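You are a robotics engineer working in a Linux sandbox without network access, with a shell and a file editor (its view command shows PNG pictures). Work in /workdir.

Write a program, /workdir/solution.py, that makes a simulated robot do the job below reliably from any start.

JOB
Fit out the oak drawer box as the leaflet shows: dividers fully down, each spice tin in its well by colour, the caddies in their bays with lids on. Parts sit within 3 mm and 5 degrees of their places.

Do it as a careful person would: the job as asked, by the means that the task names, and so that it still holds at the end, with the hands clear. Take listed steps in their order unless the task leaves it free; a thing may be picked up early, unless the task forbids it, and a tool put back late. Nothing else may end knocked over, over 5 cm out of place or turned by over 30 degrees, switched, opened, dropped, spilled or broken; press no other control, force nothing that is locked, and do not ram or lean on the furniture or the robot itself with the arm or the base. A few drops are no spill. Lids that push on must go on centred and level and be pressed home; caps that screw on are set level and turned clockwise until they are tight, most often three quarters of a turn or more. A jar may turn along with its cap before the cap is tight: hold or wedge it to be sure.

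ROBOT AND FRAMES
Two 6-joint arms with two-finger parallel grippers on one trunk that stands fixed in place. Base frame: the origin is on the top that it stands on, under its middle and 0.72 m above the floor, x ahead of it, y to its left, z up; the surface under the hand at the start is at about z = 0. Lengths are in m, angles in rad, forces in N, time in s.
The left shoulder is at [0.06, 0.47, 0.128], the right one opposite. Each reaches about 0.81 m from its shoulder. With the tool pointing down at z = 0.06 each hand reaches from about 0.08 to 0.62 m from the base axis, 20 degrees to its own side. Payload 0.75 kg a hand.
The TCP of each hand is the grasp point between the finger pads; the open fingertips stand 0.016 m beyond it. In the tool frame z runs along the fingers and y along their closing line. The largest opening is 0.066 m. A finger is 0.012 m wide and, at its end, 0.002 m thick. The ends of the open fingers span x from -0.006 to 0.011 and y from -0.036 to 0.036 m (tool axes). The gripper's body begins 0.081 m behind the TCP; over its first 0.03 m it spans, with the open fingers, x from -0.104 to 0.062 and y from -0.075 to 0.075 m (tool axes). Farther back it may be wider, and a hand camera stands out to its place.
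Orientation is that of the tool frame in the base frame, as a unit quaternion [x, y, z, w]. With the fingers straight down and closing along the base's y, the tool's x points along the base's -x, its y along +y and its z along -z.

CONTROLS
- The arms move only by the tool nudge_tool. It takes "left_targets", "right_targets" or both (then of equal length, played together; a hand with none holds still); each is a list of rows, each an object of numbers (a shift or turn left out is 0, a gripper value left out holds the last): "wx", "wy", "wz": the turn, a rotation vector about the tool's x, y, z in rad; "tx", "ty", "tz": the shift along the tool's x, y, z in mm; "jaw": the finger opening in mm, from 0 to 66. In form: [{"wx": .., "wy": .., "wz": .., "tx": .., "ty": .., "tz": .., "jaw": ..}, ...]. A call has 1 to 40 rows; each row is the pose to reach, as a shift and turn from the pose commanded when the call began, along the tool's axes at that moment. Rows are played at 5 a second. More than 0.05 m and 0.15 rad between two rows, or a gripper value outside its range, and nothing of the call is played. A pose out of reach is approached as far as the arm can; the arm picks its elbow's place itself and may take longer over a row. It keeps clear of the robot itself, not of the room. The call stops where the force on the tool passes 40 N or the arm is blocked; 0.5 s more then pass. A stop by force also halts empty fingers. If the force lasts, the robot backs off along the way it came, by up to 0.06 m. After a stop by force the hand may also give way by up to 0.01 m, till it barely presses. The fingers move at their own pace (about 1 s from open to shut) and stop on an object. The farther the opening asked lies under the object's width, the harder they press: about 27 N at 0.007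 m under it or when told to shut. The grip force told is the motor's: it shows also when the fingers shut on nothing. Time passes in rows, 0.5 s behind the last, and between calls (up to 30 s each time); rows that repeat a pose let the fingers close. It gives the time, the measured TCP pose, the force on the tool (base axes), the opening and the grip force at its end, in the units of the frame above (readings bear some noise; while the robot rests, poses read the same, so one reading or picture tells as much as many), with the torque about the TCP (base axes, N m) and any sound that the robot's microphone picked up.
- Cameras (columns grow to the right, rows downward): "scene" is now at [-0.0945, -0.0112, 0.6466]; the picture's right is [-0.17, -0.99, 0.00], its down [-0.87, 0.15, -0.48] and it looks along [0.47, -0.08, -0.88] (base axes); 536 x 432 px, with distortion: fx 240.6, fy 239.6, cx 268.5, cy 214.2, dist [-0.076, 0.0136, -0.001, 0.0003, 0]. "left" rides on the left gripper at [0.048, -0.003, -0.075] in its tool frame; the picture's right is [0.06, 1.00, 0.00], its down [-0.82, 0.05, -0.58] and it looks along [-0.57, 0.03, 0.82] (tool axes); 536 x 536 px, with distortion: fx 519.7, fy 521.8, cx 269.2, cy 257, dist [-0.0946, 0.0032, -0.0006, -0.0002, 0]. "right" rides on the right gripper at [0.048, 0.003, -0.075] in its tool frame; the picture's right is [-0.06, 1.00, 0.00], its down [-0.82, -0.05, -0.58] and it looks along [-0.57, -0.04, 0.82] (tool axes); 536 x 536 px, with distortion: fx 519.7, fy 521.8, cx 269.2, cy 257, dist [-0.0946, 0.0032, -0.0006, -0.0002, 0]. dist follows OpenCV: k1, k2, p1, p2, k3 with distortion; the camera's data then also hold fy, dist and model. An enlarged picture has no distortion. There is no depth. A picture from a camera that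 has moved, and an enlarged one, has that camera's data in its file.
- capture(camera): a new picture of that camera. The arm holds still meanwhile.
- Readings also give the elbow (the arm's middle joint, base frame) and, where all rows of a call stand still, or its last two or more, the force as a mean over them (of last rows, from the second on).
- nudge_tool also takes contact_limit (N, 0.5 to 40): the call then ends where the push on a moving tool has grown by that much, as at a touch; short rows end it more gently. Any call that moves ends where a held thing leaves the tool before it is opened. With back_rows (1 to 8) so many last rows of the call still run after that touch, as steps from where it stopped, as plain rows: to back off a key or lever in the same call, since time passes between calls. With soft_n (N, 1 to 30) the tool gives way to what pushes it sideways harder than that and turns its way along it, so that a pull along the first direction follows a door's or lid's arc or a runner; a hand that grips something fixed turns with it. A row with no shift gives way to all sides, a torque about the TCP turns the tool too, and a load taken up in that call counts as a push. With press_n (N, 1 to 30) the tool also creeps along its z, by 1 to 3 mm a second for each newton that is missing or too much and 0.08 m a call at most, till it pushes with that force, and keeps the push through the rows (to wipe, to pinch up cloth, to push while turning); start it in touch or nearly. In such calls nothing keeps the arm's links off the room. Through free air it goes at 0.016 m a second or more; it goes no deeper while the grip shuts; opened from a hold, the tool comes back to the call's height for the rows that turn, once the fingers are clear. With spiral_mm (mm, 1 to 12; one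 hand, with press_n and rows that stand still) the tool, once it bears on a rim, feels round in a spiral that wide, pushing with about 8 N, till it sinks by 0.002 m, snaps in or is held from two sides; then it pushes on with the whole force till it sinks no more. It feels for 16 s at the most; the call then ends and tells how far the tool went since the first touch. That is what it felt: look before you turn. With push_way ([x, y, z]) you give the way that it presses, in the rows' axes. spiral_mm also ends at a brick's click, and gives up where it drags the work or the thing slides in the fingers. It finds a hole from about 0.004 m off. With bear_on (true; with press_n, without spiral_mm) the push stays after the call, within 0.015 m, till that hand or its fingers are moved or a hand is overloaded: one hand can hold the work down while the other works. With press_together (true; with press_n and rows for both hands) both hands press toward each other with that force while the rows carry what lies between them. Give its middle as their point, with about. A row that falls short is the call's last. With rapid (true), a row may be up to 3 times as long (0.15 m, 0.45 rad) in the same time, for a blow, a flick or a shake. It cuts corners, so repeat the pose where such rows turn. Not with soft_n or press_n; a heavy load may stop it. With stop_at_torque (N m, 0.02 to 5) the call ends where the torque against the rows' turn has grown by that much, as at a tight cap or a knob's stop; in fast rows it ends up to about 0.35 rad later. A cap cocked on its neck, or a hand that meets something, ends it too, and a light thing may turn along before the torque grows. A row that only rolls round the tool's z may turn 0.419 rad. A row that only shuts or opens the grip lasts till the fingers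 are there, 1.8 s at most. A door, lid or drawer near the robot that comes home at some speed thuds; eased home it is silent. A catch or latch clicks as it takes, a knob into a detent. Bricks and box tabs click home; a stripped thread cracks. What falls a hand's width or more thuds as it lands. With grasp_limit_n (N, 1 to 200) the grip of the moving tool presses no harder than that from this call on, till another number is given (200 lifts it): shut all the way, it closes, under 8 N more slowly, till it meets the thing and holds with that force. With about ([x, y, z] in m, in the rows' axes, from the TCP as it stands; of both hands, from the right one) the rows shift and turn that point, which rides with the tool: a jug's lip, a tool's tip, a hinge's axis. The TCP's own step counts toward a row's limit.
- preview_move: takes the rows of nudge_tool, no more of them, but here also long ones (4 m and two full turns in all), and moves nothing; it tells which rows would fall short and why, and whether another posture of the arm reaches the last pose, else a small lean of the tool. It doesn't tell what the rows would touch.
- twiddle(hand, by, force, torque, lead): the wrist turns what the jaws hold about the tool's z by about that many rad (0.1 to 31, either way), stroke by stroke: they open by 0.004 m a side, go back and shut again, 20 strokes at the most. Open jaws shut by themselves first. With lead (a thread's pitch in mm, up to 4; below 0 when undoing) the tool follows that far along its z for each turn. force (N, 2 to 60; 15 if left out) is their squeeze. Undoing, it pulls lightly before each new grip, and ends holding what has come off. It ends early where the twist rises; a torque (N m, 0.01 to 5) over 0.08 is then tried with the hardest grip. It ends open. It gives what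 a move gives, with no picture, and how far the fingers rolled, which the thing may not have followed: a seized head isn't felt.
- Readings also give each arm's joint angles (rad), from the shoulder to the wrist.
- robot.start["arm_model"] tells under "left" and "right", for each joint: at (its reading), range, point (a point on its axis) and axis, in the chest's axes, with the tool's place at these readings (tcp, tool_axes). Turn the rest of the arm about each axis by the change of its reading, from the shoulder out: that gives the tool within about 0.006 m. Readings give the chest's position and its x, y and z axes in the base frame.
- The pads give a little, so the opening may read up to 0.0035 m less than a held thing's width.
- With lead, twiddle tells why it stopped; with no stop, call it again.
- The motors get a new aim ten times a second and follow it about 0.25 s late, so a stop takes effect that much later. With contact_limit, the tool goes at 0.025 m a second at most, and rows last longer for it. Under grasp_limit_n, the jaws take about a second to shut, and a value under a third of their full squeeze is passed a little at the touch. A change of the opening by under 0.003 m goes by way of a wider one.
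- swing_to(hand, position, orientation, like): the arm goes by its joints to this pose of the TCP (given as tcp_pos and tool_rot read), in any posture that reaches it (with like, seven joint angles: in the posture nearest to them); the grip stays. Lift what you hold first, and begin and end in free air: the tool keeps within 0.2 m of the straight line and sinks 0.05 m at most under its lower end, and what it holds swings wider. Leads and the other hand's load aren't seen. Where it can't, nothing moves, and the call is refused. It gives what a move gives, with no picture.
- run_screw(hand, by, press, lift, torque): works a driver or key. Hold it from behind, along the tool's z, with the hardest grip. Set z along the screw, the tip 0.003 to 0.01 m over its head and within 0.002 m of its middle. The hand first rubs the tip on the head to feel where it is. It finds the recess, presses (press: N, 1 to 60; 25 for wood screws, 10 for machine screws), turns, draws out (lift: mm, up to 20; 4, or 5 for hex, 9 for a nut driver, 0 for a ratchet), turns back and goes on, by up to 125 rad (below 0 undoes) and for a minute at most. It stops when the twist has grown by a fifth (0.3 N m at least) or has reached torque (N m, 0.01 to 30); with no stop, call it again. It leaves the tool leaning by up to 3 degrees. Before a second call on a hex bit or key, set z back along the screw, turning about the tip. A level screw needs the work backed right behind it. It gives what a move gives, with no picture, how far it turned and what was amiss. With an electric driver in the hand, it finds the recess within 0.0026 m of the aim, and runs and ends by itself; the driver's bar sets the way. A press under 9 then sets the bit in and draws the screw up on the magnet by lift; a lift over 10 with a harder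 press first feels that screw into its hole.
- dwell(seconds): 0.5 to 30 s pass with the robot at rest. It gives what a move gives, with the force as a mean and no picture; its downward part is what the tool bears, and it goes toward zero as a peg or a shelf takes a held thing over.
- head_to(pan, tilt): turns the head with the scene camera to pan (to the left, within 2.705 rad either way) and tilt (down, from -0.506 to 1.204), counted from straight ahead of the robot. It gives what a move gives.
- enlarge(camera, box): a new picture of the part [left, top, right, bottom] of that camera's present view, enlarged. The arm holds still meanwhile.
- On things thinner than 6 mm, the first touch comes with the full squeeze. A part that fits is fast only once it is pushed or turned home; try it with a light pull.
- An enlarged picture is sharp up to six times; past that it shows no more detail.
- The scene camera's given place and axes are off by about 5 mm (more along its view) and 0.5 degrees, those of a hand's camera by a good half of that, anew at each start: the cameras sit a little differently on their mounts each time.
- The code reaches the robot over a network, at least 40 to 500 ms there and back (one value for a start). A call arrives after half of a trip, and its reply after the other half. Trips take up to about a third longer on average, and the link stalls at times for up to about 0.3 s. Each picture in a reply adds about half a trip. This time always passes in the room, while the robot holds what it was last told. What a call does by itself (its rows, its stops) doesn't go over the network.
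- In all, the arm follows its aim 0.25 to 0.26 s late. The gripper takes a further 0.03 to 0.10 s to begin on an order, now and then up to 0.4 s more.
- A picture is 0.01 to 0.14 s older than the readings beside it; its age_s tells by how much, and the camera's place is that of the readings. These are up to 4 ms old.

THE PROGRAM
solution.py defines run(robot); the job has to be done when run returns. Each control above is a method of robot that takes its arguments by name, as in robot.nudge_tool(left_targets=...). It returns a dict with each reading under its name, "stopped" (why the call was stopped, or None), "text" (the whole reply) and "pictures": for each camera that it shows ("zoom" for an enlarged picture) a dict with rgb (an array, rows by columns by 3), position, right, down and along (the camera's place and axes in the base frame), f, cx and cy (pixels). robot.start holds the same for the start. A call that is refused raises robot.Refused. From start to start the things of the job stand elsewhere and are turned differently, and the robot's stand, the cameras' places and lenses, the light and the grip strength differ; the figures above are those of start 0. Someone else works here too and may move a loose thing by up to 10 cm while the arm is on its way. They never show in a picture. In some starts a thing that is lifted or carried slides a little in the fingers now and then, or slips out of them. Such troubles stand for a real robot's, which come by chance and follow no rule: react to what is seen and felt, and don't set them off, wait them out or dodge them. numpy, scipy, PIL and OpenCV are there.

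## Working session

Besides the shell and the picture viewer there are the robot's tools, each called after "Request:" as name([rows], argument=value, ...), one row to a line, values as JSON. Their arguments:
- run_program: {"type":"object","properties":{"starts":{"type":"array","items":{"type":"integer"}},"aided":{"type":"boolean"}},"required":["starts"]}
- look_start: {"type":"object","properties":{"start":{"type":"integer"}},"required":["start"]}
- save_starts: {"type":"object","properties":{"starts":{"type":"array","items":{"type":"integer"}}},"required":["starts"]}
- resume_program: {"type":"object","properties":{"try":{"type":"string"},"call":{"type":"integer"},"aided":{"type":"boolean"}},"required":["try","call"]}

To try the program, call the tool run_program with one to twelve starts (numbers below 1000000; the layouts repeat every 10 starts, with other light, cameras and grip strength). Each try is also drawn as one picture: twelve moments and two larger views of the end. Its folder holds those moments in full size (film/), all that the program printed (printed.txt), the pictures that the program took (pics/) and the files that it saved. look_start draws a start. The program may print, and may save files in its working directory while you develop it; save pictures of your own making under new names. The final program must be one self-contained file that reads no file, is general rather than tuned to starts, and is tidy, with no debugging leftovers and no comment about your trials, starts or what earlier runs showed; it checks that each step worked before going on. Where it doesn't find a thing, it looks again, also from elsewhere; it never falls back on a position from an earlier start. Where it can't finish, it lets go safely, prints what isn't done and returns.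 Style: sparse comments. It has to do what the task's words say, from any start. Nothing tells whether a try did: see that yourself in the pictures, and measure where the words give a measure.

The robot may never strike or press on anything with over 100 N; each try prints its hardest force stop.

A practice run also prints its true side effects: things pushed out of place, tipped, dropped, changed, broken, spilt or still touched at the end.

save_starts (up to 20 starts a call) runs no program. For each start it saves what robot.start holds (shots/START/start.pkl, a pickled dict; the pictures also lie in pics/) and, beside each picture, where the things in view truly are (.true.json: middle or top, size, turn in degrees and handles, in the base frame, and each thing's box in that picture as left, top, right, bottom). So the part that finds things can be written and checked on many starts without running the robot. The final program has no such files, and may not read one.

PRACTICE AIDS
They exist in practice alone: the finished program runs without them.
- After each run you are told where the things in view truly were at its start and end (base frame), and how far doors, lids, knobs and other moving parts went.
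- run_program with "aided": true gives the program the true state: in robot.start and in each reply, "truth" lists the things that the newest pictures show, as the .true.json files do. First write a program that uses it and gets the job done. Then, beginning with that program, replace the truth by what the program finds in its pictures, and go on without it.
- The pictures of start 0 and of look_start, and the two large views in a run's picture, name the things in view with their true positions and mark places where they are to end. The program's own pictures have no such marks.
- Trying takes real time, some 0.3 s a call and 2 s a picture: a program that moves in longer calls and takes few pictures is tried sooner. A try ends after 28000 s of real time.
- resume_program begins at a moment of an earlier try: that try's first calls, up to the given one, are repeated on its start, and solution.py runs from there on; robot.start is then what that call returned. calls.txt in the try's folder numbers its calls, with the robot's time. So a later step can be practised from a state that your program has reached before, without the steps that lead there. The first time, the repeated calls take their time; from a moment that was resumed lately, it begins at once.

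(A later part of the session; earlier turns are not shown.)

```bash
cd /workdir && cat src/g_plan.py
```

```text
# ---------------------------------------------------------------- choosing grips

CRUISE = 0.105
PAD_X = 2.5 * MM

# first and last are (arm, grasp) and goal is (host, seat); without a goal the part only changes grip.
Plan = namedtuple("Plan", "cost first meeting last goal stop")


def block_points(shape, step=14 * MM):
    out = []
    for lo, hi in shape.blocks:
        axes = [np.linspace(a, b, 1 + math.ceil((b - a) / step)) for a, b in zip(lo, hi)]
        P = np.stack(np.meshgrid(*axes), -1).reshape(-1, 3)
        out.append(P[((P == lo) | (P == hi)).any(1)])
    return np.concatenate(out)


def finger_points():
    """Rim of the finger on the +y side, with its pad, from the tip to the root."""
    profile = np.array([(0, -3, 9, 0, 2), (14, -7, 11.5, 0, 8), (51, -20, 18.3, 5, 25.3), (63, -24, 31, 6, 27),
                        (90, -18, 18, 7, 27)])
    out = []
    for h in (0, 3, 6, 9, 12, 16, 20, 25, 31, 37, 44, 51, 63, 76, 90):
        x0, x1, y0, y1 = [np.interp(h, profile[:, 0], column) for column in profile.T[1:]]
        out += [(x, y, TIP / MM - h) for x in np.linspace(x0, x1, 3 + (h > 18) * 2) for y in (y0, y1)]
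    return np.array(out) * MM


FINGER_POINTS = finger_points()
BODY_POINTS = np.r_[block_points(PALM), block_points(LENS)]
FOREARM_POINTS = block_points(FOREARM, 30 * MM)


def hand_points(jaw):
    one = FINGER_POINTS + (0, jaw / 2, 0)
    return np.r_[one, one * (1, -1, 1), BODY_POINTS]


def clearance(points, H, solids):
    """Room between points of the hand and the solids, less an allowance that grows away from the fingertips."""
    P = apply(H, points)
    room = P[:, 2]
    for shape, T in solids:
        room = np.minimum(room, shape.distance(apply(inv(T), P)))
    return float((room - 0.05 * (TIP - points[:, 2])).min())


class Grasp:
    """The fingertips lie at `tip` (mm, part's frame), or `deeper` than that; at yaw 0 they close along the part's y."""

    def __init__(self, tip, yaw, pitch, width, cost, deeper=0):
        self.T = pose(np.array(tip) * MM) @ rz(yaw * DEG) @ DOWN @ ry(pitch * DEG) @ shift(-PAD_X, 0, deeper * MM - TIP)
        self.width, self.cost = width * MM, cost + (pitch / 35) ** 2
        self.wide, self.loose = min(OPEN, self.width + 22 * MM), self.width + 5 * MM

    def turned(self, F):
        """The same grip on another side of the part."""
        other = copy.copy(self)
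        other.T = F @ self.T
        return other

    def narrowed(self):
        """The same grip with the fingers barely open, for tight places."""
        other = copy.copy(self)
        other.wide, other.cost = self.width + 6 * MM, self.cost + 3
        return other

    def holds(self, arm):
        return -4.2 * MM < arm.width - self.width < 5 * MM

    def palm(self):
        return self.T[:3, 3] - 0.09 * self.T[:3, 2]

    def from_above(self, T):
        return T[2, :3] @ self.T[:3, 2] < -0.5


ACROSS, ALONG = (90, -90), (0, 180)


def grasps(kind):
    leans = (0, -10, 10, -20, 20, -30, 30)
    if kind in ("dark", "twin", "cross"):
        places = {"twin": (0, -12, 12, -56, 56, -70, 70, -82, 82)}.get(kind, (0, -12, -28, -46, 46, -64, 64, -82, 82, -100, 100))
        return [Grasp((0, y, 15), a, p, 8, (y / 60) ** 2) for y in places for a in ACROSS for p in leans]
    if kind == "rack":
        return [Grasp((0, 0, 6), a, p, 52, 0) for a in ALONG for p in leans[:5]]
    if kind == "tin":
        return [Grasp((0, 0, z), a, p, 40, (z - 38) / 10)
                for z in (38, 42, 46) for a in range(0, 360, 15) for p in leans[:5]]
    if kind == "lid":
        return [Grasp(np.r_[6 * math.sin(p * DEG) * rz(a * DEG)[:2, 0], 13.5 + abs(p) / 12], a, p, 14, 0)
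                for a in range(0, 360, 15) for p in leans]
    leans += (-40, 40)
    return ([Grasp((0, y, 43), a, p, 56, abs(y) / 60) for y in (0, -20, 20) for a in ACROSS for p in leans]
            + [Grasp((x, y, 43), a, p, 5, 0.3 + abs(y) / 40)
               for x in (-25.5, 25.5) for y in (0, -15, 15) for a in ACROSS for p in leans]
            + [Grasp((x, y, 43), a, p, 5, 0.6 + abs(x) / 40)
               for x in (0, -8, 8) for y in (-41.5, 41.5) for a in ALONG for p in leans])


def rescue_grasps(kind):
    """Grips for a part that has fallen over: slanting ones to stand it up, and others to shift it as it lies."""
    slants, quarter = (-55, -45, -35, 35, 45, 55), about_middle(SHAPES[kind], ry(90 * DEG))
    if kind == "caddy":
        outer = [Grasp((0, y, 40), a, p, 55, 1 + abs(y) / 60) for y in (0, -22, 22) for a in ACROSS for p in (0, -20, 20, -45, 45)]
        return ([Grasp((x, y, 42), a, p, 5, 0.6) for x in (-10, 10) for y in (-41.5, 41.5) for a in ALONG for p in slants]
                + [g.turned(F) for g in outer for F in flips(kind)])
    if kind == "tin":
        out = [Grasp((0, 0, z), a, p, 40, cost, deeper) for z, cost, deeper in ((40, 0, 7), (51, 2, 4))
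               for a in ACROSS + ALONG for p in slants]
        out += [Grasp((0, 0, 30), a, p, 40, 1, 7).turned(quarter) for a in ALONG for p in (0, -20, 20)]
        out += [Grasp((0, 0, z), a, p, 60, 3).turned(quarter) for z in (34, 41) for a in ACROSS for p in (0, -15, 15)]
    elif kind in ("dark", "twin", "cross"):
        out = [Grasp((0, y, z), a, p, 40, abs(y) / 15 + z / 20).turned(quarter)
               for y in (0, -14) for z in (17.3, 12) for a in ACROSS for p in (0, -10, 10)]
        for g in out:
            g.wide = 50 * MM
    else:
        out = []
    return [g.turned(F) for g in out for F in flips(kind)[:2]]


def upright(T):
    return T[2, 2] > 0.9


def before_grip(T, g, height):
    """Where the hand comes from: from above, or along its fingers if the part is not upright."""
    H = T @ g.T
    return raised(H, height) if upright(T) else H @ shift(z=height / H[2, 2])


def alike(kind):
    """The turns that leave a part looking the same."""
    step = {"tin": 15, "rack": 180, "caddy": 180, "lid": 180}.get(kind, 360)
    return [rz(a * DEG) for a in range(0, 360, step)]


def raised(T, height):
    return shift(z=height) @ T


def strain(arm, H):
    """How awkward a pose is for the arm; infinite where it is not safely within reach."""
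    q = arm.rough_joints(H)
    if q is None or (q < Q_LOW + (0.1, 0.1, 0.2, 0.3, 0.4, 0.15)).any() or (q > Q_HIGH - (0.1, 0.1, 0.2, 0.3, 0.06, 0.15)).any():
        return math.inf
    leaning_back = 0.025 * math.cos(q[1]) - 0.32 * math.sin(q[1])
    elbow = abs(SHOULDER[arm.name][1] - leaning_back * math.sin(q[0])) + 0.04 * abs(math.cos(q[0]))
    cramped = max(0.0, elbow + 0.08 - arm.side_limit) / 0.01
    return 2 * max(0.0, 1.0 - q[2]) ** 2 + 0.02 * q[5] ** 2 + 2 * max(0.0, 0.8 - q[4]) ** 2 + cramped ** 2


def jutting(arm, H):
    """How far the hand is too close to the side of the room."""
    return max(0.0, (apply(H, BODY_POINTS)[:, 1] * arm.outward).max() + 0.015 - arm.side_limit)


def crowding(room, wanted):
    return math.inf if room < 0.3 * MM else 2 * max(0.0, 1 - room / wanted) ** 2


class Planner:
    """Picks hands and grips for one part, with a hand-over or a stop on the way where one grip cannot do it all."""

    def __init__(self, world, thing):
        self.world, self.thing = world, thing
        options = grasps(thing.kind)
        if thing.ways:
            options += rescue_grasps(thing.kind)
            options += [g.narrowed() for g in options]
        usable = [g for g in options if clearance(hand_points(g.wide), raised(g.T, 1), [(thing.shape, shift(z=1))]) > 1.5 * MM]
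        self.holds = [(arm, g) for arm in world.arms for g in usable]
        self.solids = [(t.shape, t.at()) for t in world.things() if t is not thing] + world.fixtures
        self.solids.append((HANDLE, world.box.at()))
        self.known = {}

    def room(self, H, jaw):
        key = (H.round(4) + 0.0).tobytes(), jaw
            near = [(s, T) for s, T in self.solids if s.distance(apply(inv(T), H[None, :3, 3]))[0] < 0.17]
            self.known[key] = clearance(hand_points(jaw), H, near)

    def hidden(self, T, holds):
        """The share of the part's outline that the hands hide from the scene camera."""
        shape, back = self.thing.shape, inv(self.world.head.cam)
        P = apply(back @ T, shape.edges(inv(back @ T)[:3, 3])[0][::9])
        P = P[unhidden(P, [(shape, back @ T, SNUG)])]
        solids = [(s, back @ S, 2 * MM) for arm, g in holds
                  for s, S in arm_solids(arm.name, T @ g.T, arm.rough_joints(T @ g.T), g.width)]
        return 1 - unhidden(P, solids).mean()

    @staticmethod
    def reach(arm, T, g):
        if not g.from_above(T):
            return math.inf
        poses = [T @ g.T, raised(T @ g.T, CRUISE - T[2, 3])] + ([] if upright(T) else [before_grip(T, g, 0.075)])
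        return max(strain(arm, H) for H in poses)

    def picking(self, arm, g, T, shut=False):
        cost = self.reach(arm, T, g)
        if cost < math.inf:
            upper, fore, _, _, H = links(arm.name, arm.rough_joints(T @ g.T))
            own = min(clearance(BODY_POINTS, H, [(UPPER_ARM, upper)] + self.world.fixtures) - 8 * MM,
                      POLE.distance(apply(fore, FOREARM_POINTS)).min() - 25 * MM)
            base = KEEP_OUT.distance(apply(shift(*-SHOULDER[arm.name][:2]) @ H, hand_points(OPEN))).min()
            cost += 4 * crowding(base + 6 * MM, 22 * MM) + (jutting(arm, T @ g.T) / 0.015) ** 2
            cost += crowding(self.room(T @ g.T, 0.0 if shut else g.wide), 8 * MM) + crowding(own, 25 * MM)
            if not upright(T):
                cost += max(crowding(self.room(before_grip(T, g, height), g.wide), 5 * MM) for height in (0.02, 0.045))
        return cost

    @staticmethod
    def overhang(arm, g):
        """Grows steeply as the part's weight gets the leverage to turn it in the fingers."""
        return (abs(apply(g.T, (PAD_X, 0, TIP))[1]) / (2.7 * MM * arm.squeeze)) ** 8

    def placing(self, arm, g, goals):
        best = math.inf, None
        for goal in goals:
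            T = goal[0].at() @ goal[1]
            key = arm.name, ((T @ g.T).round(4) + 0.0).tobytes()
                cost = 2 * self.reach(arm, T, g)
                if cost < math.inf:
                    cost += crowding(self.room(T @ g.T, g.loose), 4 * MM)
                if cost < math.inf:
                    cost += 1.5 * self.hidden(raised(T, 0.04), [(arm, g)])
                self.known[key] = cost
            if self.known[key] < best[0]:
                best = self.known[key], goal
        return best[0] + self.overhang(arm, g), best[1]

    def still_fits(self, arm):
        """Whether the part can reach its place as it now lies in the fingers."""
        H = self.thing.place() @ self.thing.grasp.T
        return self.room(H, self.thing.grasp.loose) > -1.5 * MM and arm.joints(raised(H, -6 * MM)) is not None

    def stroking(self, strokes):
        """For the first (point, way) that shut fingertips can follow: the hand, its pose on the point, and the way."""
        options = [(arm, Grasp((0, 0, 0), a, p, 0, 0)) for arm in self.world.arms for a in range(0, 360, 15)
                   for p in (0, -15, 15, -30)]
        for point, way in strokes:
            costs = [sum(self.picking(arm, g, pose(p), True) + g.cost for p in (point, point + way)) for arm, g in options]
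            if min(costs) < math.inf:
                arm, g = options[int(np.argmin(costs))]
                return arm, pose(point) @ g.T, way
        raise Stuck("no way to get at it")

    def drags(self):
        """Points on top of the part, each with a way to where the part can be gripped; the best first."""
        shape, T = self.thing.shape, self.thing.at()
        axis = T[:2, np.abs(T[2, :3]).argmin()]
        found = []
        for way in (rz(a * DEG)[:3, :2] @ axis for a in range(0, 360, 90)):
            columns = [corners(shape, T).mean(0) + ahead * way + np.outer(np.arange(60), (0, 0, MM)) for ahead in (0, 0.085)]
            tops = [p for P in columns for p in P[shape.distance(apply(inv(T), P)) < 0][-1:]]
            for distance in (0.006, 0.014, 0.025, 0.04, 0.065, 0.09, 0.12):
                B = pose(way * distance) @ T
                if self.world.overlap(self.thing, raised(B, 2 * MM)) > 0.005:
                    break
                cost = 30 * distance + min(self.picking(arm, g, B) + g.cost for arm, g in self.holds)
                found += [(cost, top, way * distance) for top in tops if cost < math.inf]
        return [x[1:] for x in sorted(found, key=lambda x: x[0])]

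    def meeting(self, giver, g, taker, h):
        """The part's pose for passing it from one hand to the other, with its cost."""
        def hand(T, grasp):
            return arm_solids("left", T @ grasp.T, np.zeros(6), grasp.wide)[:4]

        high = shift(z=1)
        for a, b in ((g, h), (h, g)):
            if any(clearance(hand_points(a.wide), high @ a.T @ shift(z=-d), hand(high, b)) < 18 * MM for d in (0, 0.05)):
                return math.inf, None
        between = -g.T[:3, 2] - h.T[:3, 2]
        roll = ry(-math.atan2(between[0], between[2]))
        spots = [shift(x, y, CRUISE) @ rz(a * DEG) @ roll for x in (0.24, 0.3, 0.36) for y in (-0.05, 0, 0.05)
                 for a in range(0, 360, 20)]
        best = math.inf, None
        for cost, T in sorted(((sum(strain(arm, T @ grasp.T @ shift(z=-0.05)) + strain(arm, T @ grasp.T)
                                    for arm, grasp in ((giver, g), (taker, h))) / 2, T) for T in spots), key=lambda x: x[0]):
            if cost >= best[0]:
                break
            for (arm, a), (second, b) in (((giver, g), (taker, h)), ((taker, h), (giver, g))):
                solids = arm_solids(second.name, T @ b.T, second.rough_joints(T @ b.T), b.wide) + self.world.fixtures
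                H = T @ a.T @ shift(z=-0.05)
                fore = links(arm.name, arm.rough_joints(T @ a.T))[1]
                room = min([clearance(BODY_POINTS, homeward(arm, H, d), solids) for d in (0.03, 0.07, 0.12)]
                           + [s.distance(apply(inv(S) @ fore, FOREARM_POINTS)).min() for s, S in solids])
                cost += crowding(room - 15 * MM, 20 * MM) + 0.1 * strain(arm, homeward(arm, H, 0.12))
            cost += self.hidden(T, [(giver, g), (taker, h)])
            if cost < best[0]:
                best = cost, T
        return best

    def by_hand_over(self, picks, places, limit):
        palms = {hold: hold[1].palm().tolist() for hold in [*picks, *places]}
        pairs = sorted(((2 + c + 0.25 * a[1].cost + d + b[1].cost, a, b) for a, c in picks.items()
                        for b, (d, _) in places.items() if a[0] is not b[0] and math.dist(palms[a], palms[b]) > 0.14),
                       key=lambda x: x[0])
        found = []
        for cost, a, b in pairs[:1500]:
            if cost >= limit or len(found) == 4:
                break
            extra, T = self.meeting(*a, *b)
            if T is not None:
                found.append(Plan(cost + extra, a, T, b, places[b][1], None))
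                limit = min(limit, cost + extra)
        return found

    def free_spots(self):
        """Level places with room for the part: those most evenly within both arms' reach, and its old place."""
        thing, box = self.thing, self.world.box.at()
        P = np.array([(x, y, 0.005) for x in np.arange(0.06, 0.53, 0.02) for y in np.arange(-0.22, 0.23, 0.02)])
        P = sorted(P, key=lambda p: math.hypot(p[0] - 0.06, abs(p[1]) + 0.47))
        held = thing.parent in self.world.arms
        lay = thing.origin if held else thing.at()
        if not upright(lay):
            old = corners(thing.shape, lay).mean(0)
            P = [(old[0] + x, old[1] + y, 0.005) for x, y in ((0, 0), (-0.06, 0), (0, 0.06), (0, -0.06))] + P
        P = np.array(P)
        room = np.min([s.distance(apply(inv(T), P)) for s, T in self.solids], 0)
        radius = np.linalg.norm(corners(thing.shape, np.eye(4))[0, :2])
        spots = []
        for p in P[room > radius + 0.018]:
            if len(spots) < (8 if upright(lay) else 11) and all(np.linalg.norm(p[:2] - T[:2, 3]) > 0.05 for T in spots):
                spots.append(shift(*p[:2]))
        spots = [(0.0, T @ rz(a * DEG)) for T in spots for a in range(0, 360, 30)]
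        if not upright(lay):
            sides = [resting(thing.shape, turn(axis, a * DEG)) for axis in (1, 0)[:1 + (thing.kind == "caddy")] for a in ACROSS]
            spots += [(8.0, T @ side) for _, T in spots for side in sides]
        elif held:
            outline = apply(lay, thing.shape.edges(np.ones(3))[0][::5])
            if all(s.distance(apply(inv(T), outline)).min() > 4 * MM for s, T in self.solids):
                spots += [(0.0, lay @ S) for S in alike(thing.kind)]
        if thing.kind == "caddy":
            spots += [(1.5, box @ shift(BAYS[1][0, 3], y, 48 * MM) @ rz(a * DEG)) for y in (-0.03, -0.065) for a in ACROSS]
        return spots

    def by_stop(self, picks, places):
        """Plans that set the part down where it can next be gripped for its place, or for standing it up."""
        placers = {hold: cost for hold, (cost, _) in places.items() if cost < math.inf}
        righters = {hold: 0.0 for hold in self.holds if hold[1].from_above(np.eye(4))}
        outer = {hold: cost for hold, cost in picks.items() if hold[1].width > 0.03}
        ranked = [sorted(((c + h[1].cost, h) for h, c in costs.items()), key=lambda x: x[0])
                  for costs in (picks, placers, outer, righters)]
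        found = []
        for cost, T in self.free_spots():
            chosen = []
            for options in ranked[:2] if upright(T) else ranked[2:]:
                if cost < min([math.inf] + [p.cost - 2 for p in found]):
                    options = [x for x in options if x[1][1].from_above(T)][:60]
                    options = sorted(options, key=lambda x: x[0] + self.reach(x[1][0], T, x[1][1]))[:4]
                    c, hold = min(((c + self.picking(*h, T), h) for c, h in options), key=lambda x: x[0], default=(math.inf, None))
                    cost += 0.8 * c
                    chosen.append(hold)
            if len(chosen) == 2:
                found.append(Plan(2 + cost, chosen[0], None, chosen[0], None, T))
        return found

    def by_letting_go(self, arm, g):
        """Plans that put down a part that is held askew, as upright as the hand allows."""
        axis = np.cross(g.T[:3, 2], (0, 0, -1)) + 1e-9
        R = pose(R=rot(axis / np.linalg.norm(axis) * max(0.0, math.acos(-0.999 * g.T[2, 2]) - 0.7)))
        lowest = min(corners(self.thing.shape, R)[:, 2].min(), clearance(hand_points(g.wide), R @ g.T, []) - 4 * MM)
        spots = [T @ raised(R, -lowest) for cost, T in self.free_spots() if cost == 0]
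        return [Plan(self.picking(arm, g, T), (arm, g), None, (arm, g), None, T) for T in spots]

    def plan(self, goals):
        thing = self.thing
        goals = [(host, seat @ S) for host, seat in goals for S in alike(thing.kind)]
        if thing.parent in self.world.arms:
            picks = {(thing.parent, thing.grasp): 0.0}
        else:
            T = thing.at()
            picks = {(arm, g): self.picking(arm, g, T) + self.overhang(arm, g)
                     + 1.5 * sum(np.less(apart(T @ g.T, H), (0.012, 0.2)).all() for H in thing.missed) for arm, g in self.holds}
        picks = {hold: cost for hold, cost in picks.items() if cost < math.inf}
        places = {hold: self.placing(*hold, goals) for hold in picks}
        spent = 30 * (thing.failures >= 2)
        plans = [Plan(picks[h] + h[1].cost + cost + spent, h, None, h, goal, None) for h, (cost, goal) in places.items()]
        direct = min([math.inf] + [p.cost for p in plans])
        if direct > (20 if thing.stops or thing.parent else 4.5):
            places = {hold: self.placing(*hold, goals) for hold in self.holds}
            if thing in self.world.dividers:
                places = {hold: place if place[0] < math.inf else (12 + self.overhang(*hold), None)
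                          for hold, place in places.items() if hold[1].from_above(np.eye(4))}
                plans += self.by_hand_over(picks, places, direct)
            else:
                plans += self.by_stop(picks, places)
        if thing.parent in self.world.arms and all(p.cost == math.inf for p in plans):
            plans = self.by_letting_go(thing.parent, thing.grasp)
        best = min(plans, key=lambda p: p.cost, default=None)
        if best is None or best.cost == math.inf:
            raise Stuck("no way to grip it")
        return best
```

```bash
cd /workdir && cat src/h_job.py
```

```text
# ---------------------------------------------------------------- paths

def eased(rows):
    s = np.arange(1, rows + 1) / rows
    return 0.5 * s + 0.25 * (1 - np.cos(math.pi * s))


def line(A, B, step=0.02):
    d = gap(B, A)
    rows = math.ceil(max(np.linalg.norm(d[:3]) / step, np.linalg.norm(d[3:]) / 0.07, 1e-6))
    return [moved(A, d * s) for s in eased(rows)]


def arc(arm, A, B):
    """A level swing about the shoulder that turns the tool the way its wrist allows."""
    qa, qb = arm.joints(A), arm.joints(B)
    if qa is None or qb is None:
        raise Trouble(f"out of the {arm.name} arm's reach")
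    yaw = qb[0] - qa[0] - qb[5] + qa[5]
    yaw += wrap(yaw_of(B @ inv(A)) - yaw)
    tilt = rotvec((rz(-yaw) @ B @ inv(A))[:3, :3])
    wrists = [T[:3, 3] - HAND * T[:3, 2] - SHOULDER[arm.name] for T in (A, B)]
    a, b = [np.array([math.hypot(w[0], w[1]), math.atan2(w[1], w[0]), T[2, 3]]) for w, T in zip(wrists, (A, B))]

    def at(s):
        r, bearing, z = a + (b - a) * s
        R = rz(yaw * s)[:3, :3] @ rot(tilt * s) @ A[:3, :3]
        p = SHOULDER[arm.name] + (r * math.cos(bearing), r * math.sin(bearing), 0) + HAND * R[:, 2]
        return pose((p[0], p[1], z), R)

    steps = np.array([apart(at(s), at(s + 0.1)) for s in np.arange(10) / 10]).max(0) * 10
    return [at(s) for s in eased(max(1, math.ceil(max(steps / (0.022, 0.085)))))]


def inboard(arm, H, allowed=0.0):
    return shift(y=-arm.outward * max(0.0, jutting(arm, H) - allowed)) @ H


def off_base(thing):
    """The shift that frees a part which lies against an arm's base."""
    for p in SHOULDER.values():
        T = shift(*-p[:2]) @ thing.at()
        if KEEP_OUT.distance(apply(T, thing.shape.edges(np.ones(3))[0])).min() < 0:
            return shift(*T[:2, 3] / np.linalg.norm(T[:2, 3]) * 9 * MM, 2 * MM)
    return np.eye(4)


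def hinged(spread, thing):
    """Covariance of a held thing's pose from deviations about the fingertips."""
    return pivoted(spread, thing.local[:3, 3] - (PAD_X, 0, 0.6 * TIP), np.eye(3))


# A part goes in by stages, each past a gate: the height (mm) at which it could catch on an edge.
# Waypoints are offsets from its place in the box's axes: x, y, z in mm and a tilt in degrees.
# It passes one edge with room to spare, then leans on that side to pass the opposite one.
Stage = namedtuple("Stage", "gate waypoints look")


def stages(thing):
    kind = thing.kind
    if kind in ("dark", "cross"):
        k = 1 if thing.grasp.T[1, 3] > -5 * MM else -1
        route = [Stage(54, [(0, 1.2 * k, 61.2, 2.2 * k), (0, 1.2 * k, 53.5, 2.2 * k), (0, -1.8 * k, 53, 2.2 * k),
                            (0, -1.8 * k, 46, 1.0 * k)], True)]
        route += [Stage(19.5, [(0, 0, 22, 0), (0, 0, 14, 0)], False)] * (kind == "cross")
    elif kind == "twin":
        route = [Stage(54, [(1.5, 0, 56.5, 0), (1.5, 0, 49, 0)], False),
                 Stage(40, [(-1.8, 0, 42.5, 0), (-1.8, 0, 35, 0)], True)]
    elif kind == "rack":
        route = [Stage(54, [(-3, 2.5, 62, 2.2), (-3, 2.5, 53.5, 2.2), (-3, -2.5, 53, 2.2), (-3, -2.5, 47, 0.5)], False),
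                 Stage(40, [(3, 0, 43, 0), (3, 0, 34, 0)], True)]
    elif kind == "caddy":
        x = 3 * (thing.seat[0, 3] < GROOVES[0] * MM)
        route = [Stage(54, [(x, -3, 58, 0), (x, -3, 47, 0)], False), Stage(40, [(-x, 2.8, 43, 0), (-x, 2.8, 34, 0)], False)]
    elif kind == "tin":
        route = [Stage(22, [(0, 0, 24.5, 0), (0, 0, 17, 0)], False)]
    else:
        route = [Stage(6, [(0, 0, 8.5, 0), (0, 0, 1.5, 0)], True)]
    return route


# ---------------------------------------------------------------- the job

FINGERTIP = np.array([[0, 0, TIP]])
IN_HAND = np.array([2 * MM, 0.5 * MM, 1.5 * MM, 0.02, 0.04, 0.02])
PECKS = [(0, 0), (0, 0), (0.9, 0.9), (-0.9, -0.9), (0.9, -0.9), (-0.9, 0.9)]


class Job:
    def __init__(self, robot):
        self.world = World(robot)
        self.box = self.world.box

    def travel(self, arm, B, jaw=None, rest=2):
        """Up to cruising height, across, and down to B."""
        held = self.world.held(arm)
        low = np.r_[corners(held.shape, held.local) if held else FINGERTIP, BODY_POINTS]
        A = arm.at()
        clear = off_base(held) @ A if held else A
        up, over = [raised(T, max(0.0, CRUISE - 0.01 - apply(T, low)[:, 2].min())) for T in (clear, B)]
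        across = [inboard(arm, H, max(jutting(arm, A), jutting(arm, B))) for H in arc(arm, up, over)]
        lift = [clear] * (apart(A, clear)[0] > MM).item() + line(clear, up, 0.012)
        arm.follow(lift + across + line(over, B, 0.012), jaw, rest, rest == 2)

    def park(self, arm):
        """Out of the way, with the hand camera on the box."""
        p = np.array([0.24, SHOULDER[arm.name][1], 0.27])
        bearing = math.atan2(*(self.box.at()[:3, 3] - p)[1::-1])
        H = shift(*p) @ rz(bearing) @ DOWN @ ry(-0.35)
        if max(apart(arm.at(), H)) > 0.05:
            self.travel(arm, H, rest=1)
        if arm.jaw < OPEN and not self.world.held(arm):
            arm.grip(OPEN, 2)

    def calibrate(self, arm):
        """Finds where the hand camera sits and how the joints are off, from a few views of the box."""
        centre = self.box.at()[:3, 3] + (0, 0, 0.03)
        bearing = math.atan2(*(centre - SHOULDER[arm.name])[1::-1])
        shots = []
        for swivel, pitch, jaw in ((-0.6, 0.3, OPEN), (0.0, 0.1, 0.05), (0.6, 0.3, OPEN)):
            for lean, distance in ((0, 0.3), (0.1, 0.32), (0.2, 0.34), (0.3, 0.4)):
                R = rz(bearing + arm.outward * swivel) @ DOWN @ ry(-pitch - lean)
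                H = shift(*centre) @ R @ pose(-distance * arm.camera[:3, 2] - arm.camera[:3, 3])
                if strain(arm, H) < 0.3:
                    self.travel(arm, raised(H, max(0.0, 0.13 - H[2, 3])), jaw)
                    shots.append((arm.picture(), arm.q, arm.width))
                    break
        arm.grip(0.0, 3)  # tells how hard the fingers can squeeze
        self.park(arm)
        shots.append((arm.picture(), arm.q, arm.width))

        def fingers(width):
            return lambda p: [("finger", FINGERS[k], inv(p["camera"]) @ shift(y=k * width / 2), SNUG) for k in (-1, 1)]

        fit = Fit({"camera": Unknown(arm.camera, [2 * MM] * 3 + [0.004] * 3)}, [(p, fingers(w)) for p, _, w in shots])
        if fit.solve(2):
            arm.camera = fit.poses["camera"]
        good = 0
        for picture, arm.q, arm.width in shots:
            fit = self.world.fit([picture], {arm: arm.spread()}, 3 if good else 8)
            if fit and fit.support()[1] > 0.55:
                self.world.accept(fit)
                good += 1
        return good >= 2

    def look_around(self):
        """Looks for missing things through the hand cameras, and from the head with the arms elsewhere."""
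        world = self.world
        for bearing, radius in ((-75, 0.28), (-35, 0.26), (5, 0.2), (35, 0.2)):
            for arm in world.arms:
                if any(t.local is None for t in world.parts if t not in world.dividers) and not world.held(arm):
                    H = shift(*SHOULDER[arm.name][:2], 0.26) @ rz(arm.outward * bearing * DEG) @ shift(radius) @ DOWN
                    self.travel(arm, inboard(arm, H))
                    world.find_missing([Overhead(arm.picture())])
                    world.find_missing(world.overview())
        for arm in world.arms:
            self.park(arm)

    def aim(self, arm, thing):
        """Makes sure through the hand camera that the thing lies as planned, and where exactly."""
        world, planned = self.world, thing.at()
        views = [arm.picture()]
        if thing.ways:
            views.append(world.zoom(corners(thing.shape, planned, 0.02)))
            world.tell_way_up(thing, views)
        fit = world.fit(views, {thing: thing.spread, **world.surroundings(thing, planned, views)}, 2)
        if not fit or fit.quality(thing.name) < (0.33 if thing.troubles else 0.42):
            world.refuted.append((thing.kind, planned))
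            raise Lost("it is not where it was")
        others = [t.name for t in world.neighbours(thing, planned)]
        if thing.troubles % 2 == 0 and any(fit.support(name)[0] > 40 and fit.quality(name) < 0.25 for name in others):
            raise Trouble("something near it has moved")
        world.accept(fit)
        if apart(thing.at(), planned)[1] > 0.3:
            raise Trouble("it lies another way up")

    def pick(self, arm, thing, grasp):
        self.world.before = self.world.snapshot()
        height = max(0.03, (0.112 if upright(thing.at()) else 0.1) - (thing.at() @ grasp.T)[2, 3])
        view = before_grip(thing.at(), grasp, height)
        aside = inboard(arm, shift(*(view[:3, :3] @ (0.025, 0, -0.03))[:2]) @ view)
        easy = strain(arm, aside) < strain(arm, view) + 0.5 and clearance(BODY_POINTS, aside, self.world.fixtures) > 0.02
        view = aside if easy and upright(thing.at()) else view
        thing.missed.append(thing.at() @ grasp.T)
        self.travel(arm, view, OPEN)
        self.aim(arm, thing)
        if thing.parent is None:
            thing.origin = thing.at()
        above, near, H = [before_grip(thing.at(), grasp, h) for h in (height, 0.03, 0)]
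        arm.follow(line(arm.at(), above) + line(above, near), grasp.wide)
        arm.settle(near, FINGERTIP, 2 * MM)
        arm.follow(line(near, H, 0.008))
        self.close(arm, thing, grasp)
        thing.missed.clear()

    def close(self, arm, thing, grasp):
        T = thing.at()
        if apart(arm.at(), T @ grasp.T)[0] > 7 * MM:
            raise Trouble("the fingers met something")
        arm.settle(T @ grasp.T, FINGERTIP, 1.2 * MM, 3)
        arm.grip(max(0.0, grasp.width - 12 * MM), 3)
        if not grasp.holds(arm):
            raise Trouble("the grip missed")
        d = gap(inv(arm.at()) @ T @ grasp.T, np.eye(4)) * (1, 0, 1, 0, 1, 0)
        thing.parent, thing.local = arm, moved(np.eye(4), d) @ inv(grasp.T)
        thing.grasp, thing.failures = copy.copy(grasp), 0

    def measure(self, arm, thing, place):
        """Finds hand, held part and box in the pictures of all three cameras; False if it cannot."""
        world, other = self.world, self.world.other(arm)
        if arm.width < thing.grasp.width and not thing.grasp.holds(arm):
            raise Dropped("it has left the fingers")
        area = np.r_[corners(thing.shape, thing.at(), 0.04), corners(thing.shape, place, 0.04)]
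        close_by = apart(other.at(), thing.at())[0] < 0.2
        views = [arm.picture(), world.zoom(area), other.picture(None if close_by else area)]
        before, best, bar = thing.local, None, 0.33
        for attempt, (slid, pushed, effort) in enumerate(((1, 1, 3), (4, 16, 10), (2, 4, 6))):
            if attempt == 2:
                seeds = [shift(PAD_X, 0, 0.6 * TIP + slide) @ ry(pitch * DEG) @ rz(yaw * DEG) @ shift(-PAD_X, 0, -0.6 * TIP)
                         @ before for pitch in range(-45, 46, 15) for slide in (-0.007, 0, 0.007) for yaw in (-12, 0, 12)]
                world.best_pose(thing, views[:2], seeds, lambda t: hinged(IN_HAND * 3, t))
            spreads = {arm: arm.spread(), other: other.spread(), thing: hinged(IN_HAND * slid, thing),
                       self.box: level(0.3 * MM * pushed, 0.002 * pushed)}
            if thing.host in world.parts:
                spreads[thing.host] = level(0.4 * MM, 0.004)
            fit = world.fit(views, spreads, effort)
            if fit and fit.quality(thing.name) > bar and (fit.support("box")[0] < 60 or fit.quality("box") > 0.45):
                best, bar = fit, fit.quality(thing.name) + 0.05
                if bar > 0.55:
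                    break
        thing.local = before
        if best:
            world.accept(best)
            thing.grasp.T = inv(thing.local)
        return best is not None

    def sight(self, arm, thing, place):
        if not self.measure(arm, thing, place):
            thing.failures += 1
            raise Trouble("lost sight of it or of the box")

    def height(self, thing):
        """How far (mm) the part's highest end is above where it belongs."""
        feet = corners(thing.shape, np.eye(4))[:4]
        return (apply(thing.at(), feet) - apply(thing.place(), feet))[:, 2].max() / MM

    def waypoint(self, thing, x, y, z, tilt):
        axes = self.box.at()[:3, :3]
        return moved(thing.place(), np.r_[axes @ (x, y, z) * MM, axes[:, 0] * tilt * DEG]) @ inv(thing.local)

    def sink(self, arm, thing, H, target):
        """Pushes on gently while the part keeps going down."""
        for extra in (2, 4):
            before = self.height(thing)
            if before < target:
                break
            arm.follow([raised(H, -extra * MM)])
            if self.height(thing) > before - 0.8:
                break

    def pass_stage(self, arm, thing, stage, peck):
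        poses = [self.waypoint(thing, x + peck[0], y + peck[1], z, tilt) for x, y, z, tilt in stage.waypoints]
        aligned = raised(poses[0], max(0.0, arm.at()[2, 3] - poses[0][2, 3] - 4 * MM))
        arm.follow(line(arm.at(), aligned, 0.006) + line(aligned, poses[0], 0.008))
        arm.settle(poses[0], corners(thing.shape, thing.local)[:4], 1.2 * MM)
        arm.follow([H for A, B in zip(poses, poses[1:]) for H in line(A, B, 2 * MM)])
        if thing.kind not in ("tin", "lid"):
            self.sink(arm, thing, poses[-1], stage.gate - 3.5)
        if stage.look or self.height(thing) > stage.gate - 3.2:
            self.measure(arm, thing, thing.place())
        return self.height(thing) < stage.gate - 2

    def go_home(self, arm, thing):
        home = self.waypoint(thing, 0, 0, -2.5, 0)
        aligned = raised(home, max(0.0, arm.at()[2, 3] - home[2, 3] - 2 * MM))
        arm.follow(line(arm.at(), aligned, 0.003) + line(aligned, home, 0.005))
        self.sink(arm, thing, home, 1.2)
        if thing.kind != "lid":
            self.measure(arm, thing, thing.place())
        return self.height(thing) < (1.8 if thing in self.world.dividers else 3)

    def lower_in(self, arm, thing):
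        route = stages(thing)
        x, y, z, tilt = route[0].waypoints[0]
        self.travel(arm, self.waypoint(thing, x, y, 72 if thing.kind == "tin" else z + 12, tilt))
        self.sight(arm, thing, thing.place())
        if not Planner(self.world, thing).still_fits(arm):
            raise Trouble("it has shifted in the fingers")
        for stage in route:
            if not any(self.pass_stage(arm, thing, stage, peck) for peck in PECKS):
                thing.failures += 1
                raise Trouble("it did not go in")
        any(self.go_home(arm, thing) for _ in range(3))

    def set_down(self, arm, thing, T):
        self.travel(arm, raised(T, 0.025) @ inv(thing.local))
        self.measure(arm, thing, T)
        H = raised(T, -2 * MM) @ inv(thing.local)
        arm.follow(line(arm.at(), raised(H, 0.022), 0.006) + line(raised(H, 0.022), H, 0.005))
        thing.stops += 1
        self.let_go(arm, thing, None)
        if np.abs(thing.local[2, :3]).max() < 0.98:
            raise Lost("it was put down askew")

    def let_go(self, arm, thing, parent):
        arm.follow([arm.at()], rest=0)
        thing.put(thing.at(), parent)
        thing.failures = 0
        arm.grip(thing.grasp.loose, 2)
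        self.park(arm)

    def hand_over(self, thing, giver, meeting, taker, grasp):
        wide = thing.grasp.wide
        self.travel(giver, meeting @ inv(thing.local))
        view = meeting @ grasp.T @ shift(z=-0.05)
        wait = homeward(taker, view, 0.12)
        self.travel(taker, wait, OPEN)
        try:
            taker.follow(line(wait, view))
            self.sight(giver, thing, meeting)
            H = thing.at() @ grasp.T
            near = H @ shift(z=-0.035)
            taker.follow(line(taker.at(), near), grasp.wide)
            taker.follow(line(near, H, 0.008))
            self.close(taker, thing, grasp)
        finally:
            free = giver if thing.parent is taker else taker
            free.grip(wide, 3)
            A = free.at()
            B = A @ shift(z=-0.05)
            free.follow(line(A, B, 0.012) + line(B, homeward(free, B, 0.12)), rest=0)
            self.park(free)

    def stroke(self, arm, H, way, depth):
        """Bears down with shut fingertips and moves along the way."""
        above, down = raised(H, 0.02), raised(H, -depth)
        self.travel(arm, above, 0.0)
        arm.settle(above, FINGERTIP, 1.5 * MM)
        arm.follow(line(above, down, 0.003) + line(down, pose(way) @ down, 0.003))
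        self.park(arm)

    def press(self, thing):
        """Pushes down the higher end of a divider."""
        T = thing.at()
        end = apply(T, (0, 0.08 * np.clip(T[2, 1] / 0.01, -1, 1), 0.04))
        self.stroke(*Planner(self.world, thing).stroking([(end, np.zeros(3))]), (8 + 0.7 * min(self.height(thing), 12)) * MM)

    def drag(self, thing):
        """Draws a fallen part out of a tight place."""
        planner = Planner(self.world, thing)
        arm, H, way = planner.stroking(planner.drags())
        self.stroke(arm, H, way, 7 * MM)
        thing.put(pose(way) @ thing.at(), thing.parent)

    def check(self, things):
        """Looks whether the parts sit at their places."""
        world = self.world
        views = world.views(np.concatenate([corners(t.shape, t.at(), 0.05) for t in things]))
        for thing in things:
            thing.done, best, bar = False, None, 0.3
            for scale in (1, 4):
                spreads = {thing: level(0.7 * MM, 0.01, 2 * MM, 0.012), self.box: level(0.5 * MM, 0.003)}
                spreads = {x: s * scale ** 2 for x, s in spreads.items()}
                fit = world.fit(views, {**spreads, **{arm: arm.spread() for arm in world.arms}}, 2 * scale)
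                if fit and fit.quality(thing.name) > bar:
                    best, bar = fit, fit.quality(thing.name) + 0.05
                    if bar > 0.55:
                        break
            if best:
                world.accept(best)
                distance, angle = apart(thing.at(), thing.place())
                thing.done = distance < 2.8 * MM and angle < 4 * DEG and self.height(thing) < 2.2
            if thing.done:
                top = corners(thing.shape, thing.at())[4:].mean(0) - corners(thing.shape, thing.place())[4:].mean(0)
                swivel = wrap(yaw_of(thing.at()) - yaw_of(thing.place()))
                thing.put(moved(thing.place(), np.r_[top[:2], 0, 0, 0, swivel]), self.box)

    def open_goals(self, thing):
        world = self.world
        if thing.kind == "tin":
            goals = [(rack, inv(rack.seat) @ PLACES["tin"][world.tins.index(thing)]) for rack in [world.rack] if rack.done]
        elif thing.kind == "lid":
            goals = [(caddy, shift(z=48 * MM)) for caddy in world.caddies if caddy.done]
        else:
            goals = [(self.box, seat) for seat in PLACES[thing.kind]]
        taken = [t.at() for t in world.parts if t.done and t.kind == thing.kind]
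        return [(host, seat) for host, seat in goals if all(apart(host.at() @ seat, T)[0] > 0.01 for T in taken)]

    def fit_part(self, thing):
        """Takes a part one step on: into its place, or into a better grip."""
        try:
            plan = Planner(self.world, thing).plan(self.open_goals(thing))
        except Stuck:
            if thing.ways and thing.parent not in self.world.arms:
                self.drag(thing)
            raise
        arm, grasp = plan.first
        if thing.parent is not arm:
            self.pick(arm, thing, grasp)
        if plan.meeting is not None:
            self.hand_over(thing, arm, plan.meeting, *plan.last)
            arm = plan.last[0]
        if plan.stop is not None:
            self.set_down(arm, thing, plan.stop)
        if plan.goal is not None:
            thing.host, thing.seat = plan.goal
            self.lower_in(arm, thing)
            self.let_go(arm, thing, self.box)
            self.check([thing])
            for _ in range(3):
                if not thing.done and thing in self.world.dividers and self.height(thing) < 18:
                    self.press(thing)
                    self.check([thing])

    def recover(self, thing, trouble):
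        world = self.world
        if isinstance(trouble, Dropped):
            thing.put(thing.at())
        for arm in world.arms:
            if not world.held(arm) and arm.jaw < arm.width - MM:
                arm.grip(min(OPEN, arm.width + 8 * MM), 3)
            self.park(arm)
        lost = isinstance(trouble, Lost) and thing.local is not None and thing.parent not in world.arms
        world.refresh(thing if lost else None)
        if thing.local is None:
            self.look_around()

    def complete(self, thing):
        trouble = Lost("it has not been seen") if thing.local is None else None
        stuck = 0
        for _ in range(14):
            try:
                if trouble:
                    self.recover(thing, trouble)
                    trouble = None
                if thing.done or thing.local is None or not self.open_goals(thing):
                    return
                self.fit_part(thing)
            except Exception as new_trouble:
                trouble = new_trouble
                print(f"{thing.name}: {trouble}")
                thing.troubles += 1
                stuck += isinstance(trouble, Stuck)
                if stuck == 4:
                    return

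    def begin(self):
        world = self.world
        for x, y in ((0.2, 0.517), (0.3, 0.55), (0.24, 0.45)):
            for arm in world.arms:
                arm.swing(shift(x, y * arm.outward, 0.26) @ DOWN)
            try:
                world.survey()
                break
            except Trouble as trouble:
                print(trouble)
        else:
            raise Trouble("the kit was not found")
        for arm in world.arms:
            if not any(self.calibrate(arm) for _ in range(2)):
                raise Trouble(f"the {arm.name} hand camera did not make out the box")
        self.look_around()

    def in_the_way(self, thing):
        """Whether the later parts cannot go in while this one is not in its place."""
        if thing in self.world.dividers or thing.parent is not None:
            return True
        return thing.last_seen is not None and apart(thing.last_seen[0], self.box.at())[0] < 0.24

    def fit_out(self):
        world = self.world
        for _ in range(3):
            for thing in world.parts:
                self.complete(thing)
                if not thing.done and self.in_the_way(thing):
                    return
            for group in (world.tins, world.lids):
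                if any(t.done for t in group):
                    self.check([t for t in group if t.done])
            if all(t.done for t in world.parts):
                return

    def finish(self):
        """Puts back whatever is still held and clears the hands."""
        for arm in self.world.arms:
            thing = self.world.held(arm)
            try:
                if thing:
                    self.set_down(arm, thing, thing.origin)
                elif self.box.local is not None:
                    self.park(arm)
            except Trouble as trouble:
                print(f"{arm.name} arm: {trouble}")


def run(robot):
    job = Job(robot)
    try:
        job.begin()
        job.fit_out()
    except Exception as trouble:
        print(trouble)
    job.finish()
    left = [t.name for t in job.world.parts if not t.done]
    print("Not done: " + ", ".join(left) if left else "The drawer box is fitted out.")
```

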